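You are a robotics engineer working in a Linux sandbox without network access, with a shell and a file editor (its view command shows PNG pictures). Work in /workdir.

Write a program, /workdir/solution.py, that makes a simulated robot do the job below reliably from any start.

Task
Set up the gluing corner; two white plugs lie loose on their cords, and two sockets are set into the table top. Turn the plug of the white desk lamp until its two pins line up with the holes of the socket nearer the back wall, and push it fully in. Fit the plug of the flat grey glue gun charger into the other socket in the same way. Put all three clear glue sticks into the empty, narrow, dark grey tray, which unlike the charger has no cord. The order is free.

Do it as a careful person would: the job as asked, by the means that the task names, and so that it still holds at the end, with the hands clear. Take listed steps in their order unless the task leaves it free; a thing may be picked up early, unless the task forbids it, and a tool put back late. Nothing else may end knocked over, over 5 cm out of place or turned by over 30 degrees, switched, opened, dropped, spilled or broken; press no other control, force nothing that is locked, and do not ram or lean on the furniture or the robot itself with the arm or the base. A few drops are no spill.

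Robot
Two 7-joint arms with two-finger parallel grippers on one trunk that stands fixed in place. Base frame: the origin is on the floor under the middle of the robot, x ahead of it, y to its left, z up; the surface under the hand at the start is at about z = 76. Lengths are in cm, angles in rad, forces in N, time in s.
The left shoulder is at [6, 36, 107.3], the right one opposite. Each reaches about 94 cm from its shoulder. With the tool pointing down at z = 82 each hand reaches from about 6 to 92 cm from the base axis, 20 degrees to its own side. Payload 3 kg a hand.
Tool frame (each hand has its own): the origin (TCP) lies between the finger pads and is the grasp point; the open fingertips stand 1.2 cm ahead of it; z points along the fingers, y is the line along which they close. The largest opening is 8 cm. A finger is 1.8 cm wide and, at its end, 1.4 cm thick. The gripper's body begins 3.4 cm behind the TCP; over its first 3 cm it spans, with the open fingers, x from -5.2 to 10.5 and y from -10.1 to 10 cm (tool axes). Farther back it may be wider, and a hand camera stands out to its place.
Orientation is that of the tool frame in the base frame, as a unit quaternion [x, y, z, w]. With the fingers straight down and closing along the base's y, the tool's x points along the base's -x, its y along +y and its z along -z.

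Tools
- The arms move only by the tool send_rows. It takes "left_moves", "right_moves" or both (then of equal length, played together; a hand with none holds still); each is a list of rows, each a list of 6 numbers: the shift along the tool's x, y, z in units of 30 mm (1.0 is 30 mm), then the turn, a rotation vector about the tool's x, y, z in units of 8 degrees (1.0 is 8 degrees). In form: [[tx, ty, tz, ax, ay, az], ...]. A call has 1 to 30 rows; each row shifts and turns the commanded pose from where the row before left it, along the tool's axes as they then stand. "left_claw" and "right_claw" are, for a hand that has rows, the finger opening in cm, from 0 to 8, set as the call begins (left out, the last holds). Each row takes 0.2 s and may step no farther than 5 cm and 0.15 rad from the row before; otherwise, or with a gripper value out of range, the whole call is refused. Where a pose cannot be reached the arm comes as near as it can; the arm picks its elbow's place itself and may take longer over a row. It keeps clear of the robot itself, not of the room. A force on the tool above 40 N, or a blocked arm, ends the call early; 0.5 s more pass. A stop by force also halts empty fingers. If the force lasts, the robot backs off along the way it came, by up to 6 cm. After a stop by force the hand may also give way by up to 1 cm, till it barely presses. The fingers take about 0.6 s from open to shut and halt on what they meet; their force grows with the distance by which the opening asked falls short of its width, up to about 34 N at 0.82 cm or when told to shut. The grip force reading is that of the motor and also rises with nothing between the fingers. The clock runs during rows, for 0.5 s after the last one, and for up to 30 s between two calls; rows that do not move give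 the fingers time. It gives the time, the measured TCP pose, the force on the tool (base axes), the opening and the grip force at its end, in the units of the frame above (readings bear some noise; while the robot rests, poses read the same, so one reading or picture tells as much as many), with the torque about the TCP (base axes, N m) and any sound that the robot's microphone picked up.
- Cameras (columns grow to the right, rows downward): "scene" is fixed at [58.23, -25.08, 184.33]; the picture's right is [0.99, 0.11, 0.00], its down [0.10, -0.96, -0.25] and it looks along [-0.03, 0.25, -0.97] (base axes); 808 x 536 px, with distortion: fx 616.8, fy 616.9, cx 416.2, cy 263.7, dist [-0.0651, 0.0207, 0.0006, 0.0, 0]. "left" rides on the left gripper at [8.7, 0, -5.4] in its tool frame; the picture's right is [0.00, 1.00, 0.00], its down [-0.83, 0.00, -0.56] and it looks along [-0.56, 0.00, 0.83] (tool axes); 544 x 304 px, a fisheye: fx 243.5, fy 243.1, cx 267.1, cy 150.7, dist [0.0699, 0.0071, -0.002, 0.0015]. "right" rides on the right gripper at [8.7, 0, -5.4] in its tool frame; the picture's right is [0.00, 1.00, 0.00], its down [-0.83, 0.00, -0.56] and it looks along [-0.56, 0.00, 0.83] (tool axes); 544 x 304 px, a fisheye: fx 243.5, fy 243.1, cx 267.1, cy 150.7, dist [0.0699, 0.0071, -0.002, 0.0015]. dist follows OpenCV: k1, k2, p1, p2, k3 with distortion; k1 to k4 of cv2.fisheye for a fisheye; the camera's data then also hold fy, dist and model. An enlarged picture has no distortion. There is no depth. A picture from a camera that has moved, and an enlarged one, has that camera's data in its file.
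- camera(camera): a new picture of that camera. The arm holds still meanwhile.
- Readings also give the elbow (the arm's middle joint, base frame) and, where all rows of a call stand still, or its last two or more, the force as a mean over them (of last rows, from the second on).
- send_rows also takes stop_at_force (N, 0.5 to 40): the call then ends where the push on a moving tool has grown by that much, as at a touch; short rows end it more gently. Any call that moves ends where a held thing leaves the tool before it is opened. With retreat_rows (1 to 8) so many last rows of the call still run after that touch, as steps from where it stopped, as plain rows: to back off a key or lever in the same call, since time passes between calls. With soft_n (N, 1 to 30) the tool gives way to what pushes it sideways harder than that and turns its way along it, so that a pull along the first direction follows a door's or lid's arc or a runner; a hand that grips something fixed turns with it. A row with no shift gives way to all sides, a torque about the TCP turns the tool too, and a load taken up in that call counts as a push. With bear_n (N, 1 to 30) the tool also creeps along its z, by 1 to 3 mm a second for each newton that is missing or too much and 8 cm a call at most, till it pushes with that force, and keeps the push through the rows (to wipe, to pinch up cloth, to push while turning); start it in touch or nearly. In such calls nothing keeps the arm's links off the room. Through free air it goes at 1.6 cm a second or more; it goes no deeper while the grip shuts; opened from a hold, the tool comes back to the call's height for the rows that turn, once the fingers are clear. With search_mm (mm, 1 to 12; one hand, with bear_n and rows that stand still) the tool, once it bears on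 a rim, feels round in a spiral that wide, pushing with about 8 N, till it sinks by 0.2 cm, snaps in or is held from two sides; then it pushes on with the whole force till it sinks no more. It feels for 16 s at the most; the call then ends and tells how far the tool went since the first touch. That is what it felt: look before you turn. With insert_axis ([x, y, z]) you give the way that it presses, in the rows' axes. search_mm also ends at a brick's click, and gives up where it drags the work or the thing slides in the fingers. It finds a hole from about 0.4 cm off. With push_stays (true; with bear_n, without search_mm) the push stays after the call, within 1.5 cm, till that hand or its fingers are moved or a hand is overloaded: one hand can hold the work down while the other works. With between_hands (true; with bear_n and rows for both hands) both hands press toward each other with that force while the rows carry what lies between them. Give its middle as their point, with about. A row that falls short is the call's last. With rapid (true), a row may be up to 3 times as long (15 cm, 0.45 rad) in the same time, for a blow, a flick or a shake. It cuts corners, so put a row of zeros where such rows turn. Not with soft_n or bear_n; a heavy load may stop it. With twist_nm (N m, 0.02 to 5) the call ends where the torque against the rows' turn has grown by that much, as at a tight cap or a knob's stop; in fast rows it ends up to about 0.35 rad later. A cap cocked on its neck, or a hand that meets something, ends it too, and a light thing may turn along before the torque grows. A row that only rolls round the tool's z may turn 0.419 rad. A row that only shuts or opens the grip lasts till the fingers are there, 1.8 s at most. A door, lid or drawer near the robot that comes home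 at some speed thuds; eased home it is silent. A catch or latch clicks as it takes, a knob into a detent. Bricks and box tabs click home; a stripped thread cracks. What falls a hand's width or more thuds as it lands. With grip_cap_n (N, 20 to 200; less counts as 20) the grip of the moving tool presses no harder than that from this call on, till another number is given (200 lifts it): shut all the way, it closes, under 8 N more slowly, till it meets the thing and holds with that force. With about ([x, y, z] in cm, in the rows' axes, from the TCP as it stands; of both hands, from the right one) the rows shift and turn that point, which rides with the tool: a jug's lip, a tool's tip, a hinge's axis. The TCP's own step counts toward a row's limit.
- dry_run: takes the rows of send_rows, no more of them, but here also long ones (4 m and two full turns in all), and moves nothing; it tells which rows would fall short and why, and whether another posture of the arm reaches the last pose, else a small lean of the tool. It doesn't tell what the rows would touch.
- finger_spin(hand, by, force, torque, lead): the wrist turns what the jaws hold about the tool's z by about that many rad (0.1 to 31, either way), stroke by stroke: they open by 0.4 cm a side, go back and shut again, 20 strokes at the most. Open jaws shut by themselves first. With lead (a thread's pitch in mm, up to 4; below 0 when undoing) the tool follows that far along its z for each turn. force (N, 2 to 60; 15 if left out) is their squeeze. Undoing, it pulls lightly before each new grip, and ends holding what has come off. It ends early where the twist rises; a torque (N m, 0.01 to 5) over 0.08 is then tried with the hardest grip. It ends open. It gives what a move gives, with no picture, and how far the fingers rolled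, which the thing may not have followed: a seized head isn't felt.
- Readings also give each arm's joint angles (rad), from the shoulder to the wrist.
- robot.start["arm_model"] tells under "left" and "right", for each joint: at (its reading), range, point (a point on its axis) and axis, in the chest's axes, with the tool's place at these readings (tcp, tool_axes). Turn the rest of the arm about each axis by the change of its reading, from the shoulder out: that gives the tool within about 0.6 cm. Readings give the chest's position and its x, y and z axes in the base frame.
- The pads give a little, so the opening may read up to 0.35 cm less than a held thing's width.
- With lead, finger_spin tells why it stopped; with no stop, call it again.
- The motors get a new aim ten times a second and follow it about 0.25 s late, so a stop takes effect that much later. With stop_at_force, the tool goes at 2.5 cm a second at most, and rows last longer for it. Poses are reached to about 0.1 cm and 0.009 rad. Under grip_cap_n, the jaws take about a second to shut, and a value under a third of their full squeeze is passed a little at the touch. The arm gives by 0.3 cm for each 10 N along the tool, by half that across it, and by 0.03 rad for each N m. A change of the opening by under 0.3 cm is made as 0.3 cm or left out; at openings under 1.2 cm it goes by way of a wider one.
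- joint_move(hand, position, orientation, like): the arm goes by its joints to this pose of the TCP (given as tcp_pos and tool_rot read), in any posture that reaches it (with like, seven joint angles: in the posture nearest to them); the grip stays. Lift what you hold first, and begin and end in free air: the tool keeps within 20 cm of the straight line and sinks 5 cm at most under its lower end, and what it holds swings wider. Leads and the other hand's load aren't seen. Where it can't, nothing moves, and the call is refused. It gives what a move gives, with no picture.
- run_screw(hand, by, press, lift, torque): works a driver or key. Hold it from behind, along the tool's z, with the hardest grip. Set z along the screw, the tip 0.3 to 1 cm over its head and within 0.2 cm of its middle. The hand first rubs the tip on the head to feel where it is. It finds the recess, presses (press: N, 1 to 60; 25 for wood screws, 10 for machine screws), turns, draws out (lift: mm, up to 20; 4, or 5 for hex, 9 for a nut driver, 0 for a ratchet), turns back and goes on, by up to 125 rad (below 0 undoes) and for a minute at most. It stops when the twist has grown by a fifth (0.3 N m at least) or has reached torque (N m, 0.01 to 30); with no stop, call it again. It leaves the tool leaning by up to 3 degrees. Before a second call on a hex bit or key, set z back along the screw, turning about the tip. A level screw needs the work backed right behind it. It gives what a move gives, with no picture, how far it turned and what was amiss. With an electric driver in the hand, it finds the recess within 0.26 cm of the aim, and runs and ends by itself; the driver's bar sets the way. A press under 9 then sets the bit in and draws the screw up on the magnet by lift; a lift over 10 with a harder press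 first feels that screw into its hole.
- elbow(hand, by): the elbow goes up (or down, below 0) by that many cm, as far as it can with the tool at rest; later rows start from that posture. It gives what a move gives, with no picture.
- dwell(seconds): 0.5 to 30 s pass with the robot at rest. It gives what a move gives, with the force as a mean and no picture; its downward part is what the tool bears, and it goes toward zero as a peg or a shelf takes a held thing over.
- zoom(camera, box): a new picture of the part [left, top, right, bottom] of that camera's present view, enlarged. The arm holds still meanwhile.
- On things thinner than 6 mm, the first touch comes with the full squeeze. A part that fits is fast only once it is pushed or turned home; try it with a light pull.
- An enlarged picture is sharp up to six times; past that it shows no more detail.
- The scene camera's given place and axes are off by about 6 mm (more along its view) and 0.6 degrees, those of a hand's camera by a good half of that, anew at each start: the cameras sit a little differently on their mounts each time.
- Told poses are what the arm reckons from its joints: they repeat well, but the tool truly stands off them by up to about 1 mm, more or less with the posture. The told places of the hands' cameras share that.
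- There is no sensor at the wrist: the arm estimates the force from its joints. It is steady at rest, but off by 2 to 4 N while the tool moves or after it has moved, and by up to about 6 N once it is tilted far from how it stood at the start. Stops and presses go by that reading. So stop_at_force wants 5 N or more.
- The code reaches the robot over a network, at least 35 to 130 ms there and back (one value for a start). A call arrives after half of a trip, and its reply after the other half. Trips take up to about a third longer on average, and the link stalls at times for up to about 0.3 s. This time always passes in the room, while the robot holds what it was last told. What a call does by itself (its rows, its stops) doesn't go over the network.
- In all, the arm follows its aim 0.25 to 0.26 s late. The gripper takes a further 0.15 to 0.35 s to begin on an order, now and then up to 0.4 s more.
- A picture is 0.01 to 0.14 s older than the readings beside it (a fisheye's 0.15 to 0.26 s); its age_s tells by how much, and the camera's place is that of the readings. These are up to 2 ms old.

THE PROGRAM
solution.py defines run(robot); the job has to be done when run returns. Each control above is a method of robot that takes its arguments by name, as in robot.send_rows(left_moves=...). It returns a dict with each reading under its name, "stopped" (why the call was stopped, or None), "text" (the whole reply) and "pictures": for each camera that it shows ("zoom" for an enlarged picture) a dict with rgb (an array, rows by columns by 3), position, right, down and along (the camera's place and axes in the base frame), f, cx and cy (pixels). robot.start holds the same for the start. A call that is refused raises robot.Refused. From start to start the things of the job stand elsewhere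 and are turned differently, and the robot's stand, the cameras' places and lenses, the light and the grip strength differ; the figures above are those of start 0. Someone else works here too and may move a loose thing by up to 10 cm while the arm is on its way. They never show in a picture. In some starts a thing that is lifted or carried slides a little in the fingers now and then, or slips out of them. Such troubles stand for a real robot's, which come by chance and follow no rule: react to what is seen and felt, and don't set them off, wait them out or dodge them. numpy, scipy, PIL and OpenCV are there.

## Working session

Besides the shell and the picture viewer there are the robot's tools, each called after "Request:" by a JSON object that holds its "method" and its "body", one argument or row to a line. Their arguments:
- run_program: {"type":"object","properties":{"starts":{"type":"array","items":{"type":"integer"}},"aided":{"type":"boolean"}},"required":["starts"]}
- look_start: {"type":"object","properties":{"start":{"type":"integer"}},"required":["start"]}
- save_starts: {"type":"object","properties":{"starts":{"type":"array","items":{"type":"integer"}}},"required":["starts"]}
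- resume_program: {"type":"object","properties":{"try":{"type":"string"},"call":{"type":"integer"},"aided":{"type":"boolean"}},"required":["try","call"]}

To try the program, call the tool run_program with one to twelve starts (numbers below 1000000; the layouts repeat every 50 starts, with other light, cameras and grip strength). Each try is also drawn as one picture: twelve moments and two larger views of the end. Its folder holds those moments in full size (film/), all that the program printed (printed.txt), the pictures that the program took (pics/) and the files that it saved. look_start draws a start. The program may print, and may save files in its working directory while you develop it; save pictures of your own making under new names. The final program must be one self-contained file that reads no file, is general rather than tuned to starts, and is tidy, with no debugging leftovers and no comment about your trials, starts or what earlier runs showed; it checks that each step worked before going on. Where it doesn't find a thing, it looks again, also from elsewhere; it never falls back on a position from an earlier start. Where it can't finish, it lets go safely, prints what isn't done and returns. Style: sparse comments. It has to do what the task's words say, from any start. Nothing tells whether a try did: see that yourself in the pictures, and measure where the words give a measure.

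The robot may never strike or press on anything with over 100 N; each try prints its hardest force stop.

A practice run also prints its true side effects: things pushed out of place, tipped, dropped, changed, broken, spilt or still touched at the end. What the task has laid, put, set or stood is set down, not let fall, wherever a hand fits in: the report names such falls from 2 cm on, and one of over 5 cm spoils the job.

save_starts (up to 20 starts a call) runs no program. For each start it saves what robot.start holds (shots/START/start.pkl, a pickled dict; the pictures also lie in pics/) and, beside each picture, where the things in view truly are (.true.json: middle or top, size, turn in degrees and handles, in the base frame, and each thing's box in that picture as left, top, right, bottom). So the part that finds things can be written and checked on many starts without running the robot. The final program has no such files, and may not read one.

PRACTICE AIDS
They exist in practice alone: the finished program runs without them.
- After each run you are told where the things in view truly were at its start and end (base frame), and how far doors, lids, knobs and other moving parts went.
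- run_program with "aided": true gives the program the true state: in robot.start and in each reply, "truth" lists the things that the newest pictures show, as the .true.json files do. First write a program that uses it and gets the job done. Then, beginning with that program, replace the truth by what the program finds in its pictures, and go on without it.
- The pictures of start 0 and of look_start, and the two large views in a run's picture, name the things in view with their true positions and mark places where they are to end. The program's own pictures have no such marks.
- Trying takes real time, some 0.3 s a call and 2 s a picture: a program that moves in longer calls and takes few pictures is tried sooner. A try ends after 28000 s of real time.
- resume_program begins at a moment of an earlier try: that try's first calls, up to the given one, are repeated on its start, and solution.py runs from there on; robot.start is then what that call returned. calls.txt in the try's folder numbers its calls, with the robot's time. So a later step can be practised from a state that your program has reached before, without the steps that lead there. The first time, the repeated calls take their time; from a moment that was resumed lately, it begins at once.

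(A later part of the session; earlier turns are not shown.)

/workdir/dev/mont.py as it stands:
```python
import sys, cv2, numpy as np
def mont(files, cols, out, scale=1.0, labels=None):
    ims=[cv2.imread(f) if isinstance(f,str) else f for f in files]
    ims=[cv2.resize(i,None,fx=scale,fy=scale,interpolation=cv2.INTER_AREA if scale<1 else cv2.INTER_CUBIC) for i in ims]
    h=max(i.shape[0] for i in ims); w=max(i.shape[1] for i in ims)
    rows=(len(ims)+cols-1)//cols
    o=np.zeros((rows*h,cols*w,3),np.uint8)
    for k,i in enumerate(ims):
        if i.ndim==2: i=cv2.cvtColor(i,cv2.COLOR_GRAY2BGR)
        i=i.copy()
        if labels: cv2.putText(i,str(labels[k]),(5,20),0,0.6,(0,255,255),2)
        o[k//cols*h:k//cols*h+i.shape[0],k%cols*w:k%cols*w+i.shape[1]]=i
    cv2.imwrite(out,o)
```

View /workdir/runs/014_start0/film.png

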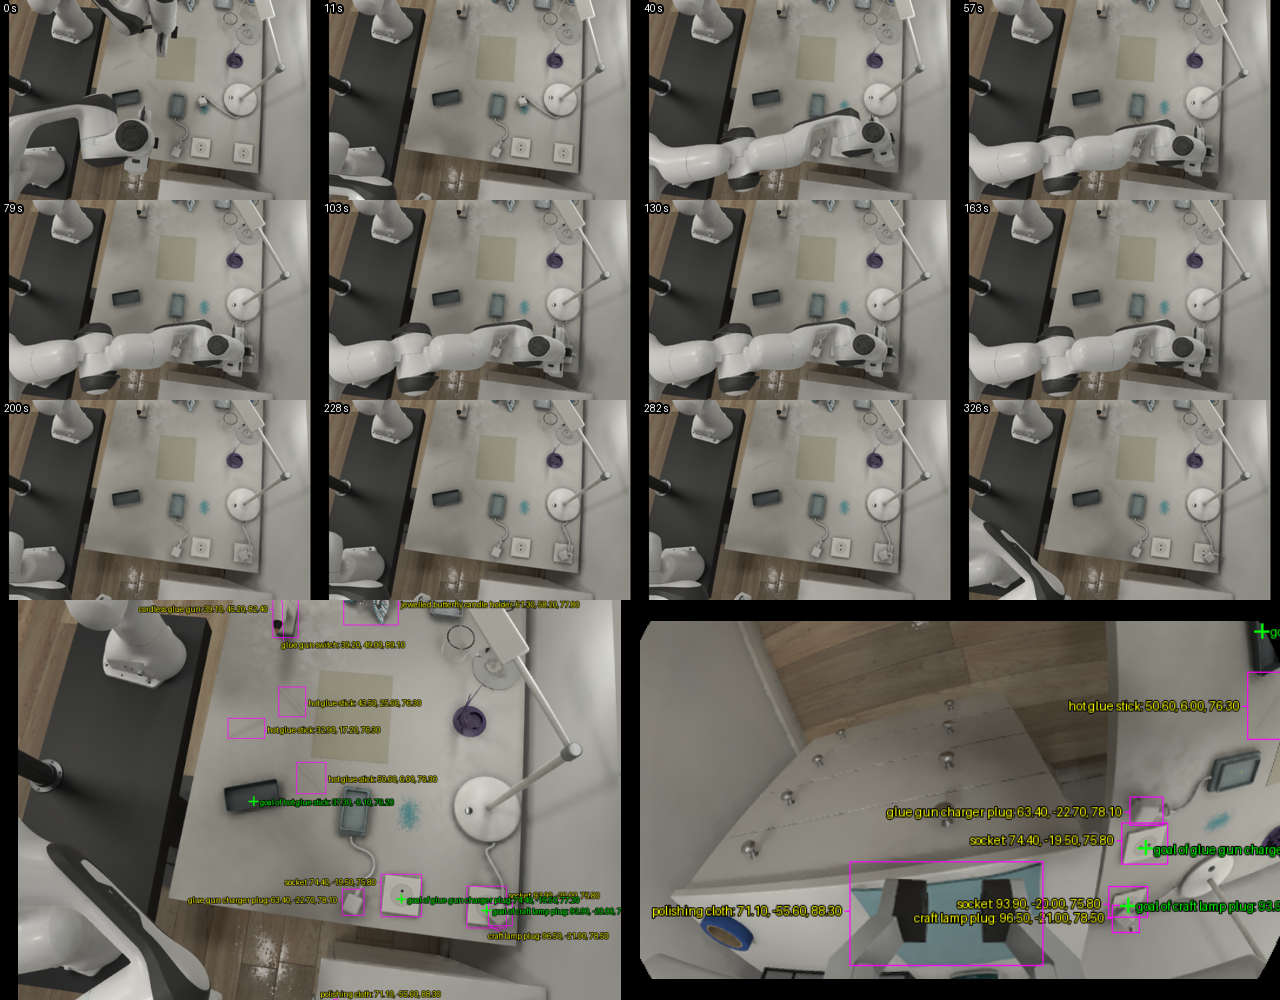

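```bash
cd /workdir && cat dev/mm.py && ls runs/014_start0/pics | grep png | head -50 | tr '\n' ' ' && cat src/d_fit.py && sed -n 1,200p src/e_find.py
```

```text
import sys,glob; sys.path.insert(0,'/workdir/dev')
from mont import mont
run=glob.glob(f'/workdir/runs/{sys.argv[1]}*')[0]
cols=int(sys.argv[2]); sc=float(sys.argv[3]); ids=sys.argv[4:]
f=[glob.glob(f'{run}/pics/{int(i):03d}_*.png')[0] for i in ids]
mont(f,cols,'/workdir/dev/a.png',sc,ids)
000_left.png 000_right.png 000_scene.png 001_scene.png 002_zoom.png 004_zoom.png 005_zoom.png 006_zoom.png 011_scene.png 012_zoom.png 013_zoom.png 014_zoom.png 015_zoom.png 016_zoom.png 017_zoom.png 018_zoom.png 019_zoom.png 020_zoom.png 024_zoom.png 030_zoom.png 033_zoom.png 034_zoom.png 036_zoom.png 060_zoom.png 062_zoom.png 065_zoom.png 066_zoom.png 068_zoom.png 091_zoom.png 094_zoom.png 096_zoom.png 097_zoom.png 099_zoom.png 118_zoom.png 121_zoom.png 123_zoom.png 124_zoom.png 126_zoom.png 148_zoom.png 150_zoom.png 154_scene.png 155_zoom.png 156_zoom.png 157_zoom.png 158_zoom.png 159_zoom.png 160_zoom.png 161_zoom.png 162_zoom.png 166_zoom.png # ---------------------------------------------------------------- outline fitting

class EdgeMap:
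    """The sharp edges that a picture shows round one place, sorted by direction."""

    BINS = 16

    def __init__(self, view, centre, radius):
        self.eye = view.position
        along = unit(centre - self.eye)
        right = unit(np.cross(view.axes[1], along))
        self.axes = np.array([right, np.cross(along, right), along])
        pixel = view.pixel(centre)
        self.step = max(0.7 * pixel, radius / 150)
        self.half = int(radius / self.step)
        self.focal = norm(centre - self.eye) / self.step
        line = np.arange(-self.half, self.half + 1) * self.step
        px = view.project(centre + line[None, :, None] * right + line[:, None, None] * self.axes[1])
        self.seen = ((px > 3) & (px < view.size - 4)).all(-1)
        self.grey = sample(view.log_grey(0.4 * self.step / pixel), px)
        self.width = max(1.0, 1.1 * pixel / self.step)
        fine, wide = (np.abs([cv2.filter2D(self.grey, -1, self.kernel(k, s * self.width))
                              for k in range(self.BINS)]) for s in (1, 2.2))
        response = np.maximum(fine - 0.8 * wide, 0)
        reach = np.ones((2 * int(2 * self.width) + 1,) * 2)
        noise = np.median(np.abs(fine - wide)[:, self.seen])
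        level = cv2.dilate(response.max(0), reach) + 3 * noise + 0.0005
        self.sharp = (response / level) ** 2 * self.seen
        self.spreads = {}

    def kernel(self, k, width):
        angle = np.pi * k / self.BINS
        y, x = np.mgrid[-12:13, -12:13]
        across, along = x * np.cos(angle) + y * np.sin(angle), y * np.cos(angle) - x * np.sin(angle)
        kernel = across * np.exp(-0.5 * (across / width) ** 2 - 0.5 * (along / 3.5) ** 2)
        return (kernel / (kernel * across).sum()).astype(np.float32)

    def spread(self, slack):
        if slack not in self.spreads:
            maps = self.sharp
            n = int(slack / self.step)
            if n:
                bowl = -0.7 * (np.arange(-n, n + 1) / (n + 0.5)) ** 2
                maps = ndimage.grey_dilation(maps, structure=bowl[None, None])
                maps = ndimage.grey_dilation(maps, structure=bowl[None, :, None])
            self.spreads[slack] = maps
        return self.spreads[slack]

    def project(self, points):
        local = (points - self.eye) @ self.axes.T
        return local[..., :2] / local[..., 2:] * self.focal + self.half

    def support(self, points, tangents, slack):
        """How well an edge runs through each point along its tangent, from 0 to 1."""
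        px = self.project(points)
        way = self.project(points + 0.05 * tangents) - px
        k = np.rint(np.arctan2(way[..., 0], -way[..., 1]) / np.pi * self.BINS).astype(int) % self.BINS
        maps = self.spread(slack)
        px = np.clip(px, 0, 2 * self.half)
        px[..., 1] += k * maps.shape[1]
        return sample(maps.reshape(-1, maps.shape[2]), px)


def climb(score, starts, spread, rounds=6, tries=40, shrink=0.7):
    """Improves each start by a narrowing random search; returns them, best first, with scores."""
    random = np.random.default_rng(0)
    best = np.array(starts, float, ndmin=2)
    count, size = best.shape
    steps = np.tile(np.diag(np.broadcast_to(spread, size).astype(float)), (count, 1, 1))
    mean, rows, elite = best.copy(), np.arange(count), max(tries // 6, 3)
    for _ in range(rounds):
        trials = mean[:, None] + random.standard_normal((count, tries, steps.shape[1])) @ steps
        trials[:, 0], trials[:, 1] = best, mean
        values = score(trials.reshape(-1, size)).reshape(count, tries)
        order = np.argsort(-values, axis=1)[:, :elite]
        chosen = trials[rows[:, None], order]
        moved = (chosen - mean[:, None]) * 0.5 / np.sqrt(elite)
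        steps = np.linalg.qr(np.concatenate([steps * shrink, moved], 1), mode="r")
        best, mean, top = chosen[:, 0], chosen.mean(1), values[rows, order[:, 0]]
    order = np.argsort(-top)
    return best[order], top[order]


PLUG_HALF = np.array([1.8, 2.0, 1.225])
PLUG_ROUND = 0.5
PIN_TIPS = np.array([[-0.95, 0, -3.075], [0.95, 0, -3.075]])
SLEEVE_END = np.array([0, -3.35, 0.15])


def box_edges(half, counts):
    """Points on a box's edges, each with its direction, outward diagonal and share of length."""
    rows = []
    for axis, count in enumerate(counts):
        for signs in itertools.product((-1, 1), repeat=2):
            out = np.insert(np.array(signs, float), axis, 0)
            way = np.eye(3)[axis]
            for t in (np.arange(count) + 0.5) / count * 2 - 1:
                rows.append([*(out + t * way) * half, *way, *out, 2 * half[axis] / count])
    rows = np.array(rows)
    return rows[:, :3], rows[:, 3:6], rows[:, 6:9], rows[:, 9]


class PlugShape:
    """Outline of a plug: a rounded box with pins toward -z and the cord's sleeve toward -y."""

    def __init__(self, density):
        self.core = PLUG_HALF - PLUG_ROUND
        points, ways, outs, lengths = box_edges(self.core, (density, density, density // 2))
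        self.edges = len(points)
        along = np.linspace(-2.2, -3.2, density // 2 + 1)
        sleeve = np.array([(0, y, SLEEVE_END[2]) for y in along] * 2)
        self.sides = np.repeat([-1.0, 1.0], len(along))[:, None]
        self.points = np.concatenate([points, sleeve])
        self.ways = np.concatenate([ways, np.tile([0, 1.0, 0], (len(sleeve), 1))])
        self.lengths = np.concatenate([lengths, np.full(len(sleeve), 2.2 / len(along))])
        self.outs = outs

    def outline(self, eye):
        """Outline points and their weights, for eyes given in the plug's frame."""
        sight = unit(eye[:, None] - self.points)
        normal = np.cross(self.ways, sight)
        weight = norm(normal) * self.lengths
        normal, n = unit(normal), self.edges
        normal[:, :n] *= np.sign(dot(normal[:, :n], self.outs))[..., None]
        normal[:, n:] *= self.sides
        weight[:, :n] *= (normal[:, :n] * self.outs).min(-1) > -1e-6
        points = self.points + PLUG_ROUND * normal
        for depth in (0.5, 1.4):
            ahead = points[:, n:] + depth * sight[:, n:]
            weight[:, n:] *= box_distance(ahead, self.core) > PLUG_ROUND
        return points, weight

    def match(self, maps, centres, frames, slack, hidden=None):
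        total = 0
        for edge_map in maps:
            points, weight = self.outline(turned(inv(frames), edge_map.eye - centres))
            points = points @ inv(frames) + centres[:, None]
            if hidden is not None:
                weight = weight * ~hidden(points)
            support = edge_map.support(points, self.ways @ inv(frames), slack)
            total = total + (support * weight).sum(1) / (weight.sum(1) + 1)
        return total / len(maps)


ROUGH_PLUG, FINE_PLUG = PlugShape(4), PlugShape(8)


def rest_height(frames):
    """Height of a plug's middle over the level surface that it rests on."""
    up = frames[..., 2, :]
    body = np.abs(up) @ (PLUG_HALF - PLUG_ROUND) + PLUG_ROUND
    return np.maximum(np.maximum(body, (-up @ PIN_TIPS.T).max(-1)), 0.5 - up @ SLEEVE_END)


# ---------------------------------------------------------------- finding things

SOCKET_SPACING = 19.5
PLATE_HALF = np.array([4.2, 4.2])
PLATE_Z = TABLE_Z + 0.9
HOLES = np.array([[0, -0.95, 0], [0, 0.95, 0]])
TRAY_HALF = np.array([6.5, 3.0, 0.9])
CHARGER_HALF = np.array([5.9, 3.3, 1.05])
STICK_HALF, STICK_RADIUS = 5.0, 0.35
# Edges of a finger's black pad, y counted from its gripping face.
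PAD_EDGES = np.array([[[0.88, 0.1, 0.93], [0.88, 0.93, 0.93]], [[0.88, 0.93, 0.73], [0.88, 0.93, -0.58]],
                      [[-0.88, 0.1, -0.58], [-0.88, 0.8, -0.58]], [[0.88, 0.8, -0.58], [-0.88, 0.8, -0.58]]])


class Pose:
    def __init__(self, centre, frame, score=0.0):
        self.centre, self.frame, self.score = np.array(centre, float), frame, score

    def world(self, local):
        return self.centre + np.asarray(local, float) @ self.frame.T

    def carrying(self, other):
        return Pose(self.world(other.centre), self.frame @ other.frame, other.score)

    def inverse(self):
        return Pose(self.local(np.zeros(3)), self.frame.T, self.score)

    def raised(self, height):
        return Pose(self.centre + height * UP, self.frame, self.score)

    def local(self, points):
        return (np.asarray(points, float) - self.centre) @ self.frame

    @property
    def tilt(self):
        return np.arccos(np.clip(self.frame[2, 2], -1, 1))


def rectangle(half, spacing, trim=0.0):
    """Points round a level rectangle, with their outward normals."""
    points, normals = [], []
    for axis, sign in itertools.product((0, 1), (-1, 1)):
        length = half[1 - axis] - trim
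        for t in np.linspace(-length, length, int(2 * length / spacing) + 2):
            normals.append(sign * np.eye(3)[axis])
            points.append(normals[-1] * half[axis] + t * np.eye(3)[1 - axis])
    return np.array(points), np.array(normals)


def outline_maps(top, outline, angles, blur, floor, image=None):
    """For each angle, how clearly a light (above 0) or dark shape lies round each pixel."""
    gy, gx = np.gradient(top.blurred(blur, image))
    level = np.hypot(gx, gy) + floor * top.step / blur
    points, normals = outline
    reach = int(norm(points).max() / top.step) + 2
    maps = []
    for angle in angles:
        turn = yawed(angle - top.angle)
        at = np.rint(points @ turn.T / top.step).astype(int) + reach
        total = 0
        for slope, share in zip((gx, gy), (normals @ turn.T).T):
            kernel = np.zeros((2 * reach + 1,) * 2, np.float32)
            np.add.at(kernel, (at[:, 1], at[:, 0]), -share / len(points))
            total = total + cv2.filter2D(slope / level, -1, kernel, borderType=cv2.BORDER_CONSTANT)
        maps.append(total)
    return np.array(maps)


def filled_maps(top, half, angles, image):
    """For each angle, the mean of an image over an oblong round each pixel."""
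    reach = int(norm(half[:2]) / top.step) + 1
    y, x = np.mgrid[-reach:reach + 1, -reach:reach + 1] * top.step
    kernels = [(np.abs(np.dstack([x, y]) @ yawed(angle - top.angle)[:2, :2]) < half[:2]).all(2) for angle in angles]
    return np.array([cv2.filter2D(image.astype(np.float32), -1, kernel / kernel.sum()) for kernel in kernels])


def peaks(top, maps, angles, apart, count):
    """The best places of a stack of score maps, as level poses."""
    best, found = maps.max(0) * top.seen, []
    for _ in range(count):
        row, column = np.unravel_index(best.argmax(), best.shape)
        if best[row, column] <= 0:
            break
        angle = angles[maps[:, row, column].argmax()]
        found.append(Pose(top.world([column, row]), yawed(angle), best[row, column]))
        cv2.circle(best, (int(column), int(row)), int(apart / top.step), 0, -1)
    return found


def table_candidates(views):
    """Likely places of the pair of sockets, as poses at the far one with x toward the wall."""
    top = TopView(views, [0, 0, PLATE_Z], 0.0, (25, 115), (-105, 75), 0.3)
    angles = np.radians(np.arange(-80, 81, 2.5))
    maps = np.maximum(outline_maps(top, rectangle(PLATE_HALF, top.step, 0.4), angles, 0.3, 0.01), 0)
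    maps += np.clip(top.blurred(2.0) - top.blurred(0.7), 0, 0.05) * 3 * (maps > 0.15)
    for k, angle in enumerate(angles):
        shift = heading(angle)[1::-1] * SOCKET_SPACING / top.step
        near = ndimage.shift(maps[k], np.rint(shift), order=0)
        maps[k] = np.sqrt(maps[k] * near)
    return peaks(top, maps, angles, 5.0, 4)


def fit_socket(view, guess, reach):
    """Refines a socket's place by its plate, its ring and its holes."""
    edge_map = EdgeMap(view, guess.centre, 6.5 + reach)
    points, normals = rectangle(PLATE_HALF - 0.05, 0.8, 0.8)
    points[:, 2] = -0.1
    round_ = heading(np.linspace(0, 2 * np.pi, 16, endpoint=False))
    points = np.concatenate([points, 2.5 * round_, *(hole + 0.28 * round_ for hole in HOLES)])
    tangents = np.cross(UP, np.concatenate([normals, round_, round_, round_]))
    dark = cv2.GaussianBlur(edge_map.grey, (0, 0), 0.7 / edge_map.step)
    dark -= cv2.GaussianBlur(edge_map.grey, (0, 0), 0.15 / edge_map.step)

    def score(x, slack):
        turn, centre = inv(guess.frame @ yawed(x[:, 2])), guess.centre + x[:, None] * [1, 1, 0]
        holes = sample(dark, edge_map.project(centre + HOLES @ turn))
        outline = edge_map.support(centre + points @ turn, tangents @ turn, slack)
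        return outline.mean(1) + 0.3 * np.tanh(holes).mean(1)

    line = np.arange(-reach, reach + 0.01, 0.2)
    x = np.array(list(itertools.product(line, line, (-0.04, 0, 0.04))))
    x = x[np.argsort(-score(x, 0.2))[:3]]
    x, _ = climb(lambda x: score(x, 0.1), x, [0.08, 0.08, 0.02])
    x, value = climb(lambda x: score(x, 0), x[:1], [0.03, 0.03, 0.01])
    return Pose(guess.centre + x[0] * [1, 1, 0], guess.frame @ yawed(x[0, 2]), value[0])


def table_view(views, table, z, step, along=(-74, 9), across=(-14, 64)):
    return TopView(views, [*table.centre[:2], z], bearing(table.frame[:, 0]), along, across, step)


def box_candidates(top, free):
    """Dark, bluish oblongs like the tray and the charger, each with how dark it is inside."""
    angles = np.radians(np.arange(0, 180, 3.0))
    half = (TRAY_HALF + CHARGER_HALF) / 2
    grey, blue = (image - np.median(image[free & top.seen]) for image in (top.grey, top.blurred(0.2, top.blue)))
    tinted = np.clip(blue / 0.05, 0, 1) * np.clip((0.4 - blue) / 0.1, 0, 1)
    maps = -outline_maps(top, rectangle(half, top.step, 0.4), angles, 0.4, 0.06, grey - 3 * np.clip(blue, -0.05, 0.15))
    maps *= filled_maps(top, half - 0.8, angles, tinted) * free
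    inside, outside = (rectangle(half + grow, 0.5)[0] for grow in (-1.8, 2.5))
    found = [box for box in peaks(top, maps, angles, 3.0, 5) if box.score > 0.3]
    for box in found:
        box.dark = (np.percentile(sample(grey, top.pixels(box.world(outside))), 65)
                    - np.median(sample(grey, top.pixels(box.world(inside)))))
    return found


def spot(view, points, size):
    """How much darker than its surroundings the darkest of these places is."""
    blur = size / view.pixel(points.reshape(-1, 3)[0])
    px = view.project(points)
    return (sample(view.log_grey(3 * blur), px) - sample(view.log_grey(blur), px)).max(-1)


def fit_charger(view, guess):
    """The charger's pose, x toward its cord: the end without the dot. Its two brass contacts score."""
    charger = fit_rims(view, guess, CHARGER_RIMS, 1.0, 0.3)
    top = TopView([view], charger.centre, bearing(charger.frame[:, 0]), (-4, 4), (-2, 2), 0.05)
    brass = top.blurred(0.4, top.blue) - top.blurred(0.08, top.blue)
    contacts = np.minimum(brass[20:60, 36:76], 0.06) + np.minimum(brass[20:60, 84:124], 0.06)
    evidence = max(contacts.max() - 3 * np.percentile(np.abs(brass), 85), 0) / 0.12
    near = np.array(list(itertools.product(np.arange(5.1, 5.9, 0.1), np.arange(-0.4, 0.5, 0.1), [0.1])))
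    front, back = (spot(view, charger.world(near * [side, 1, 1]), 0.1) for side in (1, -1))
    return Pose(charger.centre, charger.frame @ yawed(np.pi * (front > back)),
                guess.score + charger.score + 0.6 * evidence)


def find_lamp(top):
    """The lamp's round foot, x toward its key."""
    round_ = heading(np.linspace(0, 2 * np.pi, 200, endpoint=False))
    maps = outline_maps(top, (7.6 * round_, round_), [0], 0.35, 0.015)
    for lamp in peaks(top, maps, [0.0], 4.0, 1):
        dark = top.blurred(1.5) - top.blurred(0.5)
        key = np.max([sample(dark, top.pixels(lamp.world(r * round_))) for r in (4.5, 5, 5.5)], 0).argmax()
        if lamp.score > 0.45:
            return Pose(lamp.centre - 2 * UP, yawed(bearing(round_[key])), lamp.score)
    return None


def fit_rims(view, guess, rims, reach, sink=0.0):
    """Refines a level pose by rectangles on the thing, given as (half sizes, height)."""
    edge_map = EdgeMap(view, guess.centre, 8.0 + reach)
    parts = [rectangle(half, 0.7, 0.6) for half, _ in rims]
    points = np.concatenate([part[0] + z * UP for part, (_, z) in zip(parts, rims)])
    tangents = np.cross(UP, np.concatenate([part[1] for part in parts]))

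    def score(x, slack):
        turn = inv(guess.frame @ yawed(x[:, 3]))
        at = guess.centre + x[:, None, :3] + points @ turn
        return edge_map.support(at, tangents @ turn, slack).mean(1) - 0.02 * x[:, 2] ** 2

    line = np.arange(-reach, reach + 0.01, 0.25)
    x = np.array(list(itertools.product(line, line, [0], (-0.06, -0.03, 0, 0.03, 0.06))))
    x = x[np.argsort(-score(x, 0.25))[:6]]
    x, _ = climb(lambda x: score(x, 0.12), x, [0.12, 0.12, sink, 0.015])
    x, value = climb(lambda x: score(x, 0), x[:3], [0.05, 0.05, sink, 0.008])
    return Pose(guess.centre + x[0, :3], guess.frame @ yawed(x[0, 3]), value[0])


TRAY_RIMS = [((6.5, 3.0), 0.9), ((6.3, 2.8), 0.9), ((6.5, 3.0), -0.9)]
```

```bash
cd /workdir && sed -n 200,360p src/e_find.py && cat src/c_cam.py src/f_cord.py; python3 dev/mm.py 014_start0 3 0.9 24 30 33 34 36 60
```

```text
TRAY_RIMS = [((6.5, 3.0), 0.9), ((6.3, 2.8), 0.9), ((6.5, 3.0), -0.9)]
CHARGER_RIMS = [((5.9, 3.3), -1.0), ((5.9, 3.3), 0.1), ((4.9, 2.85), 1.05), ((4.55, 2.5), 1.05)]


def plug_candidates(top, free, count):
    angles = np.radians(np.arange(0, 180, 10.0))
    maps = outline_maps(top, rectangle(PLUG_HALF, top.step, 0.4), angles, 0.2, 0.004)
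    rough = np.abs(top.blurred(0.1) - top.blurred(0.3))
    maps -= np.minimum(8 * top.blurred(0.6, rough), 0.2)
    grey, blue = (top.blurred(0.6, image) - np.median(image[free]) for image in (top.grey, top.blue))
    return peaks(top, maps * (free & (grey > -0.3) & (np.abs(blue) < 0.055)), angles, 3.0, count)


def fit_plug(views, guess, reach, floor=TABLE_Z):
    """Finds the full pose of a loose plug near a point."""
    maps = [EdgeMap(view, guess, 4.5 + reach) for view in views]

    def pose(x):
        frames = yawed(x[:, 2]) @ rot(x[:, 3:6] * [1, 1, 0])
        points = guess + x[:, :2] @ maps[0].axes[:2]
        return views[0].at_height(points, floor + rest_height(frames) + x[:, 5]), frames

    def score(shape, slack):
        return lambda x: (shape.match(maps, *pose(x), slack)
                          - 0.1 * norm(x[:, 3:5]) ** 2 - 0.04 * x[:, 5] ** 2)

    line = np.arange(-reach, reach + 0.01, 0.4)
    yaws = np.arange(24) * np.pi / 12
    x = np.array(list(itertools.product(line, line, yaws, (-0.4, 0, 0.4), [0], [0])))
    values = score(ROUGH_PLUG, 0.4)(x)
    kind = (x[:, 2] / (np.pi / 2) + 0.01).astype(int) * 3 + np.sign(x[:, 3]) + 1
    x = np.array([x[kind == k][values[kind == k].argmax()] for k in range(12)])
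    x, _ = climb(score(ROUGH_PLUG, 0.2), x, [0.2, 0.2, 0.1, 0.2, 0.12, 0.2], 7)
    x, _ = climb(score(FINE_PLUG, 0.08), x[:6], [0.06, 0.06, 0.04, 0.08, 0.08, 0.3], 8)
    x, values = climb(score(FINE_PLUG, 0), x[:3], [0.02, 0.02, 0.015, 0.03, 0.03, 0.2], 8)
    centres, frames = pose(x)
    return Pose(centres[0], frames[0], values[0])


def fit_held_plug(view, tool, guess):
    """A plug's pose in the tool frame; the pads leave it free only in their own plane."""
    edge_map = EdgeMap(view, tool.world(guess.centre), 4.2)
    flush = rot(np.cross(guess.frame[:, 0], [0, np.sign(guess.frame[1, 0]), 0])) @ guess.frame

    def pose(x):
        return guess.centre * [1, 0, 1] + x[:, :3], rot(x[:, 3:]) @ flush

    def score(shape, slack):
        def value(x):
            centres, frames = pose(x)
            doubt = norm(x / [1.5, 0.2, 1.5, 0.06, 0.7, 0.06]) ** 2
            return shape.match([edge_map], tool.world(centres), tool.frame @ frames, slack) - 0.03 * doubt
        return value

    line = np.arange(-1.2, 1.21, 0.15)
    pitches = np.radians(np.arange(-40, 41, 5))
    x = np.array(list(itertools.product(line, [0], line, [0], pitches, [0])))
    values = score(ROUGH_PLUG, 0.15)(x).reshape(-1, len(pitches))
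    x = x.reshape(-1, len(pitches), 6)[values.argmax(0), np.arange(len(pitches))]
    x, _ = climb(score(FINE_PLUG, 0.08), x, [0.08, 0.04, 0.08, 0.01, 0.04, 0.01], 6)
    x, values = climb(score(FINE_PLUG, 0), x[:6], [0.03, 0.02, 0.03, 0.005, 0.02, 0.005], 12, 60, 0.8)
    centres, frames = pose(x)
    return Pose(centres[0], frames[0], values[0])


def faint_marks(top, free):
    """Fine detail of the plain surface, and a mask of where the surface is plain."""
    scaled = np.clip((top.grey - np.median(top.grey[free])) * 100 + 170, 0, 255).astype(np.uint8)
    coarse = cv2.medianBlur(scaled, 2 * int(1.0 / top.step) + 1)
    jump = cv2.morphologyEx(coarse, cv2.MORPH_GRADIENT, np.ones((2 * int(0.2 / top.step) + 1,) * 2))
    tint = top.blurred(0.15, top.blue)
    plain = free & top.seen & (jump < 11) & (np.abs(scaled - coarse.astype(int)) < 28)
    plain &= ndimage.binary_erosion(np.abs(tint - np.percentile(tint[free], 65)) < 0.08, border_value=1,
                                    iterations=int(0.2 / top.step) + 1)
    parts, _ = ndimage.label(plain)
    plain &= (np.bincount(parts.ravel()) * top.step ** 2 > 15)[parts]
    weight = plain.astype(np.float32)
    fine, wide = (top.blurred(cm, top.grey * weight) / (top.blurred(cm, weight) + 1e-6) for cm in (0.08, 0.35))
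    return (fine - wide) * weight, weight


def stick_candidates(top, free, angles, count):
    """Faint straight marks that are as long as a glue stick and end there."""
    fine, weight = faint_marks(top, free)
    if not weight.any():
        return []
    noise = np.median(np.abs(fine[weight > 0]))
    height, width = fine.shape
    size = int(np.hypot(height, width))
    cells = lambda cm: int(round(cm / top.step))
    across = lambda image: cv2.blur(image, (1, cells(0.55) * 2 + 1))
    maps = []
    for angle in angles:
        warp = cv2.getRotationMatrix2D((width / 2, height / 2), np.degrees(angle - top.angle), 1)
        warp[:, 2] += (size - np.array([width, height])) / 2
        piece, valid = (cv2.blur(cv2.warpAffine(image, warp, (size, size)), (cells(1.0) * 2 + 1, 1))
                        for image in (fine, weight))
        inner, known = ([np.roll(image, cells(at), 1) for at in (-4, -2, 0, 2, 4)] for image in (piece, valid))
        mean, share = sum(inner) / np.maximum(sum(known), 3), across(sum(known) / 5)
        power = across(mean * mean)
        misfit = across(sum((part - mean * w) ** 2 for part, w in zip(inner, known))) / 5
        beyond = sum(np.abs(across(np.roll(piece, cells(at), 1) * mean)) for at in (-6.4, 6.4))
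        beside = np.minimum(np.roll(power, cells(1.3), 0), np.roll(power, -cells(1.3), 0))
        value = (power - misfit - beyond) / (power + 2 * beside + noise ** 2 + (power / 0.04) ** 2 + 1e-9)
        value *= power / (cv2.dilate(power, np.ones((cells(2), 1))) + 1e-12) * np.minimum(share + 0.1, 1)
        maps.append(cv2.warpAffine(value, warp, (width, height), flags=cv2.WARP_INVERSE_MAP | 1) * free)
    found = []
    for stick in peaks(top, np.array(maps), angles, 1.2, 4 * count):
        if all(segment_gap(stick, other) > 1.0 for other in found):
            found.append(stick)
    return found[:count]


def segment_gap(a, b):
    """Mean distance of one stick's middle part from another stick's line."""
    local = b.local(a.world(np.outer((-2, 0, 2), [1, 0, 0])))
    return box_distance(local[:, :2], np.array([STICK_HALF, 0])).mean()


def fit_stick(view, guess):
    """Refines a stick's place; the score tells how crisp and how well bounded its mark is."""
    step = 0.05
    top = TopView([view], guess.centre, bearing(guess.frame[:, 0]), (-9, 9.01), (-3, 3.01), step)
    fine, weight = faint_marks(top, top.seen)
    along, across = np.arange(-180, 181) * step, np.arange(-40, 41) * step

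    def strip(image, slope):
        px = np.stack(np.broadcast_arrays(along + 9, across[:, None] + 3 + slope * along), -1)
        return sample(image, px / step)

    def profile(patch, valid, span):
        return (patch * valid)[:, span].sum(1) / (valid[:, span].sum(1) + 10)

    middle, core = np.abs(along) < 4, np.abs(across) < 1.0
    slope = max(np.linspace(-0.08, 0.08, 33),
                key=lambda s: norm(np.diff(profile(strip(fine, s), strip(weight, s), middle))[core[1:]]))
    patch, valid = strip(fine, slope), strip(weight, slope)
    shape = profile(patch, valid, middle)
    crisp = shape - ndimage.gaussian_filter1d(shape, 0.1 / step)
    energy = ndimage.uniform_filter1d(crisp ** 2, int(0.9 / step))
    offset = across[(ndimage.gaussian_filter1d(energy, 4) * core).argmax()]
    near = np.abs(across - offset) < 0.6
    presence = shape[near] @ patch[near] / (shape[near] @ shape[near] + 1e-12)
    evidence = np.clip(presence - 0.5, -0.6, 0.6) * valid[near].mean(0) ** 2
    fit = ndimage.uniform_filter1d(evidence, int(2 * STICK_HALF / step) + 1, mode="constant")
    shift = along[(fit - 0.001 * along ** 2 - (np.abs(along) > 2)).argmax()]
    inside = np.abs(along - shift) < STICK_HALF
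    ends = np.abs(np.abs(along - shift) - STICK_HALF - 1.5) < 1.2
    known = valid[near].mean(0) ** 2
    bounded = (evidence[inside].sum() / (known[inside].sum() + 1)
               - (evidence + 0.5 * known)[ends].sum() / (known[ends].sum() + 1))
    floor = np.median(np.abs(crisp[np.abs(across - offset) > 0.9])) + 1e-4
    yellow = strip(np.log((top.rgb[..., 1] + 6) / (top.rgb[..., 2] + 6)), slope)
    sides = [(np.abs(across - offset - s) < 0.3)[:, None] & inside & (valid > 0.9) for s in (-1, 1)]
    border = abs(np.median(yellow[sides[0]]) - np.median(yellow[sides[1]])) if min(map(np.sum, sides)) > 500 else 0
    score = min(crisp[near].std() / floor / 7, shape[near].std() / 0.01, bounded / 0.35, 0.02 / (border + 1e-6), 1)
    return Pose(guess.world([shift, offset + slope * shift, 0]), guess.frame @ yawed(slope), score)


# ---------------------------------------------------------------- pictures

class View:
    """One picture with its camera."""

    def __init__(self, data):
        self.rgb = data.get("rgb")
        self.position = np.array(data["position"], float)
        axes = np.array([data["right"], data["down"], data["along"]], float)
        self.axes = Rotation.from_matrix(axes).as_matrix()
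        self.focal = np.array([data["f"], data.get("fy", data["f"])])
        self.centre = np.array([data["cx"], data["cy"]])
        self.model, self.dist = data.get("model"), data.get("dist")
        self.size = np.array(self.rgb.shape[1::-1])
        self.cache = {}

    def corrected(self, shift, turn):
        """Applies a mounting error, given in the camera's own axes."""
        view = copy.copy(self)
        view.position, view.axes = self.position + shift @ self.axes, rot(-turn) @ self.axes
        return view

    def project(self, points):
        x, y, z = np.moveaxis((np.asarray(points, float) - self.position) @ self.axes.T, -1, 0)
        k = self.dist
        if self.model == "fisheye":
            r = np.maximum(np.hypot(x, y), 1e-9)
            t = np.arctan2(r, z)
            scale = t * (1 + k[0] * t ** 2 + k[1] * t ** 4 + k[2] * t ** 6 + k[3] * t ** 8) / r
            a, b = x * scale, y * scale
        else:
            z = np.maximum(z, 1e-3)
            a, b = x / z, y / z
            if self.model == "radial":
                r2 = np.minimum(a * a + b * b, 2.5)
                gain = 1 + k[0] * r2 + k[1] * r2 ** 2 + k[4] * r2 ** 3
                a, b = (a * gain + 2 * k[2] * a * b + k[3] * (r2 + 2 * a * a),
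                        b * gain + k[2] * (r2 + 2 * b * b) + 2 * k[3] * a * b)
        return np.stack([a, b], -1) * self.focal + self.centre

    def shows(self, points, border=2):
        px = self.project(points)
        return ((px > border) & (px < self.size - 1 - border)).all(-1)

    def pixel(self, point):
        """Width of a pixel, in cm, at that point."""
        return abs(dot(np.asarray(point) - self.position, self.axes[2])) / self.focal[0]

    def at_height(self, points, z):
        """Where the sight lines through these points meet the height z."""
        ray = np.asarray(points, float) - self.position
        return self.position + ray * ((z - self.position[2]) / ray[..., 2])[..., None]

    def log_grey(self, blur):
        blur = round(max(blur, 0.7), 1)
        if blur not in self.cache:
            grey = cv2.GaussianBlur(self.rgb.astype(np.float32).mean(2), (0, 0), blur)
            self.cache[blur] = np.log(grey + 6)
        return self.cache[blur]


def sample(image, px):
    flat = np.asarray(px, np.float32).reshape(-1, 2)
    padded = np.resize(flat, (len(flat) // 256 + 1, 256, 2))
    values = cv2.remap(image.astype(np.float32, copy=False), padded, None, cv2.INTER_LINEAR,
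                       borderMode=cv2.BORDER_REPLICATE)
    return values.reshape(-1, *image.shape[2:])[:len(flat)].reshape(np.shape(px)[:-1] + image.shape[2:])


class TopView:
    """Pictures redrawn as seen from straight above, on the level plane through origin."""

    def __init__(self, views, origin, angle, x_range, y_range, step):
        self.origin, self.step, self.angle = np.asarray(origin, float), step, angle
        self.axes = yawed(angle).T[:2]
        self.corner = np.array([x_range[0], y_range[0]])
        self.eye = views[0].position
        xs, ys = np.arange(*x_range, step), np.arange(*y_range, step)
        points = self.origin + xs[None, :, None] * self.axes[0] + ys[:, None, None] * self.axes[1]
        total = np.zeros(points.shape, np.float32)
        weight = np.zeros(points.shape[:2], np.float32)
        for view in views:
            px = view.project(points).astype(np.float32)
            inset = np.minimum(px, view.size - 1 - px).min(-1)
            if inset.max() <= 1:
                continue
            pixel = view.pixel(points[inset > 1].mean(0))
            rgb = view.rgb.astype(np.float32)
            if step > 1.3 * pixel:
                rgb = cv2.GaussianBlur(rgb, (0, 0), 0.45 * step / pixel)
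            part = cv2.remap(rgb, px[..., 0], px[..., 1], cv2.INTER_LINEAR)
            share = (np.clip((inset - 1) / 25, 0, 1) / pixel ** 4).astype(np.float32)
            total += part * share[..., None]
            weight += share
        self.seen = weight > 0
        self.rgb = total / np.maximum(weight, 1e-9)[..., None]
        self.rgb[~self.seen] = np.median(self.rgb[self.seen], axis=0) if self.seen.any() else 1
        self.grey = np.log(self.rgb.mean(2) + 6)
        self.blue = np.log((self.rgb[..., 1:].mean(2) + 6) / (self.rgb[..., 0] + 6))

    def world(self, px):
        return self.origin + (np.asarray(px, float) * self.step + self.corner) @ self.axes

    def pixels(self, points):
        """Where points show in this view, their height above its plane allowed for."""
        ray = np.asarray(points, float) - self.eye
        on_plane = self.eye + ray * ((self.origin[2] - self.eye[2]) / ray[..., 2])[..., None]
        return ((on_plane - self.origin) @ self.axes.T - self.corner) / self.step

    def blurred(self, cm, image=None):
        return cv2.GaussianBlur(self.grey if image is None else image, (0, 0), cm / self.step)

    def grid(self):
        rows, columns = np.indices(self.grey.shape)
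        return self.world(np.stack([columns, rows], -1))



# ---------------------------------------------------------------- cords

CORD_LENGTH = {"lamp": 21.5, "charger": 19.5}
CORD_STEP = 0.5
CORD_TURNS = 32
OUTLET = {"lamp": np.array([0.5, 8.0, 0.6]), "charger": np.array([5.9, 0, -0.4])}


def cord_maps(top):
    """For each direction, how much each place looks like a light cord running that way."""
    reach = int(0.9 / top.step)
    y, x = np.mgrid[-reach:reach + 1, -reach:reach + 1] * top.step
    maps = []
    for angle in np.arange(CORD_TURNS // 2) * 2 * np.pi / CORD_TURNS:
        along, across = x * np.cos(angle) + y * np.sin(angle), y * np.cos(angle) - x * np.sin(angle)
        bands = [np.exp(-0.5 * ((across - at) / width) ** 2 - 0.5 * (along / 0.25) ** 2)
                 for at, width in ((0, 0.12), (-0.42, 0.08), (0.42, 0.08))]
        middle, left, right = (cv2.filter2D(top.grey, -1, band / band.sum()) for band in bands)
        maps.append(np.minimum(middle - left, middle - right))
    maps = np.array(maps)
    best = maps.max(0)
    return np.tanh(np.maximum(maps, 0) / 0.08) * (np.maximum(maps, 0) / (np.maximum(best, 0) + 0.005)) ** 2


def trace_cord(top, maps, covered, start, way, length):
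    """The likeliest paths of a cord from a point on, step by step; covered places count as neutral."""
    px, turn = top.pixels(start)[None], np.array([bearing(way) - top.angle])
    gain, steps = np.zeros(1), []
    bends = np.array([-0.9, -0.6, -0.4, -0.2, 0, 0.2, 0.4, 0.6, 0.9, np.pi])
    cost = np.minimum(1.2 * bends ** 2 + 0.2 * np.abs(bends), 3.0)
    size = np.array(top.grey.shape[::-1])
    for _ in range(int(length / CORD_STEP)):
        parent = np.repeat(np.arange(len(px)), len(bends))
        turn = (turn[:, None] + bends).ravel()
        px = px[parent] + heading(turn)[:, :2] * CORD_STEP / top.step
        column, row = np.clip(np.rint(px).astype(int), 0, size - 1).T
        k = np.rint(turn / (2 * np.pi) * CORD_TURNS).astype(int) % CORD_TURNS
        look = maps[k % len(maps), row, column]
        look = np.where(covered[row, column], np.maximum(look, 0.35), look)
        gain = (gain[:, None] - cost).ravel() + 2 * (np.minimum(look, 0.6) - 0.6)
        order = np.argsort(-gain)
        cell = (np.rint(px[order] * top.step / 0.25) @ [1, 1000] * CORD_TURNS + k[order]).astype(int)
        keep = order[np.sort(np.unique(cell, return_index=True)[1])[:6000]]
        px, turn, gain = px[keep], turn[keep], gain[keep]
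        steps.append((top.world(px), turn + top.angle, gain, parent[keep]))
    return steps


def cord_to(steps, end, full):
    """The traced path that best ends at a point after about a cord's length, with its score."""
    options = []
    for n, (points, _, gain, _) in enumerate(steps):
        length = (n + 1) * CORD_STEP
        value = gain - 4 * np.maximum(norm((points - end)[:, :2]) - 0.8, 0)
        value -= max(full - 1.5 - length, 0) + 3 * max(length - full, 0)
        options.append((value.max(), n, value.argmax()))
    score, n, k = max(options)
    path = []
    for points, _, _, parent in steps[n::-1]:
        path.append(points[k])
        k = parent[k]
    return score, np.array(path[::-1])
```

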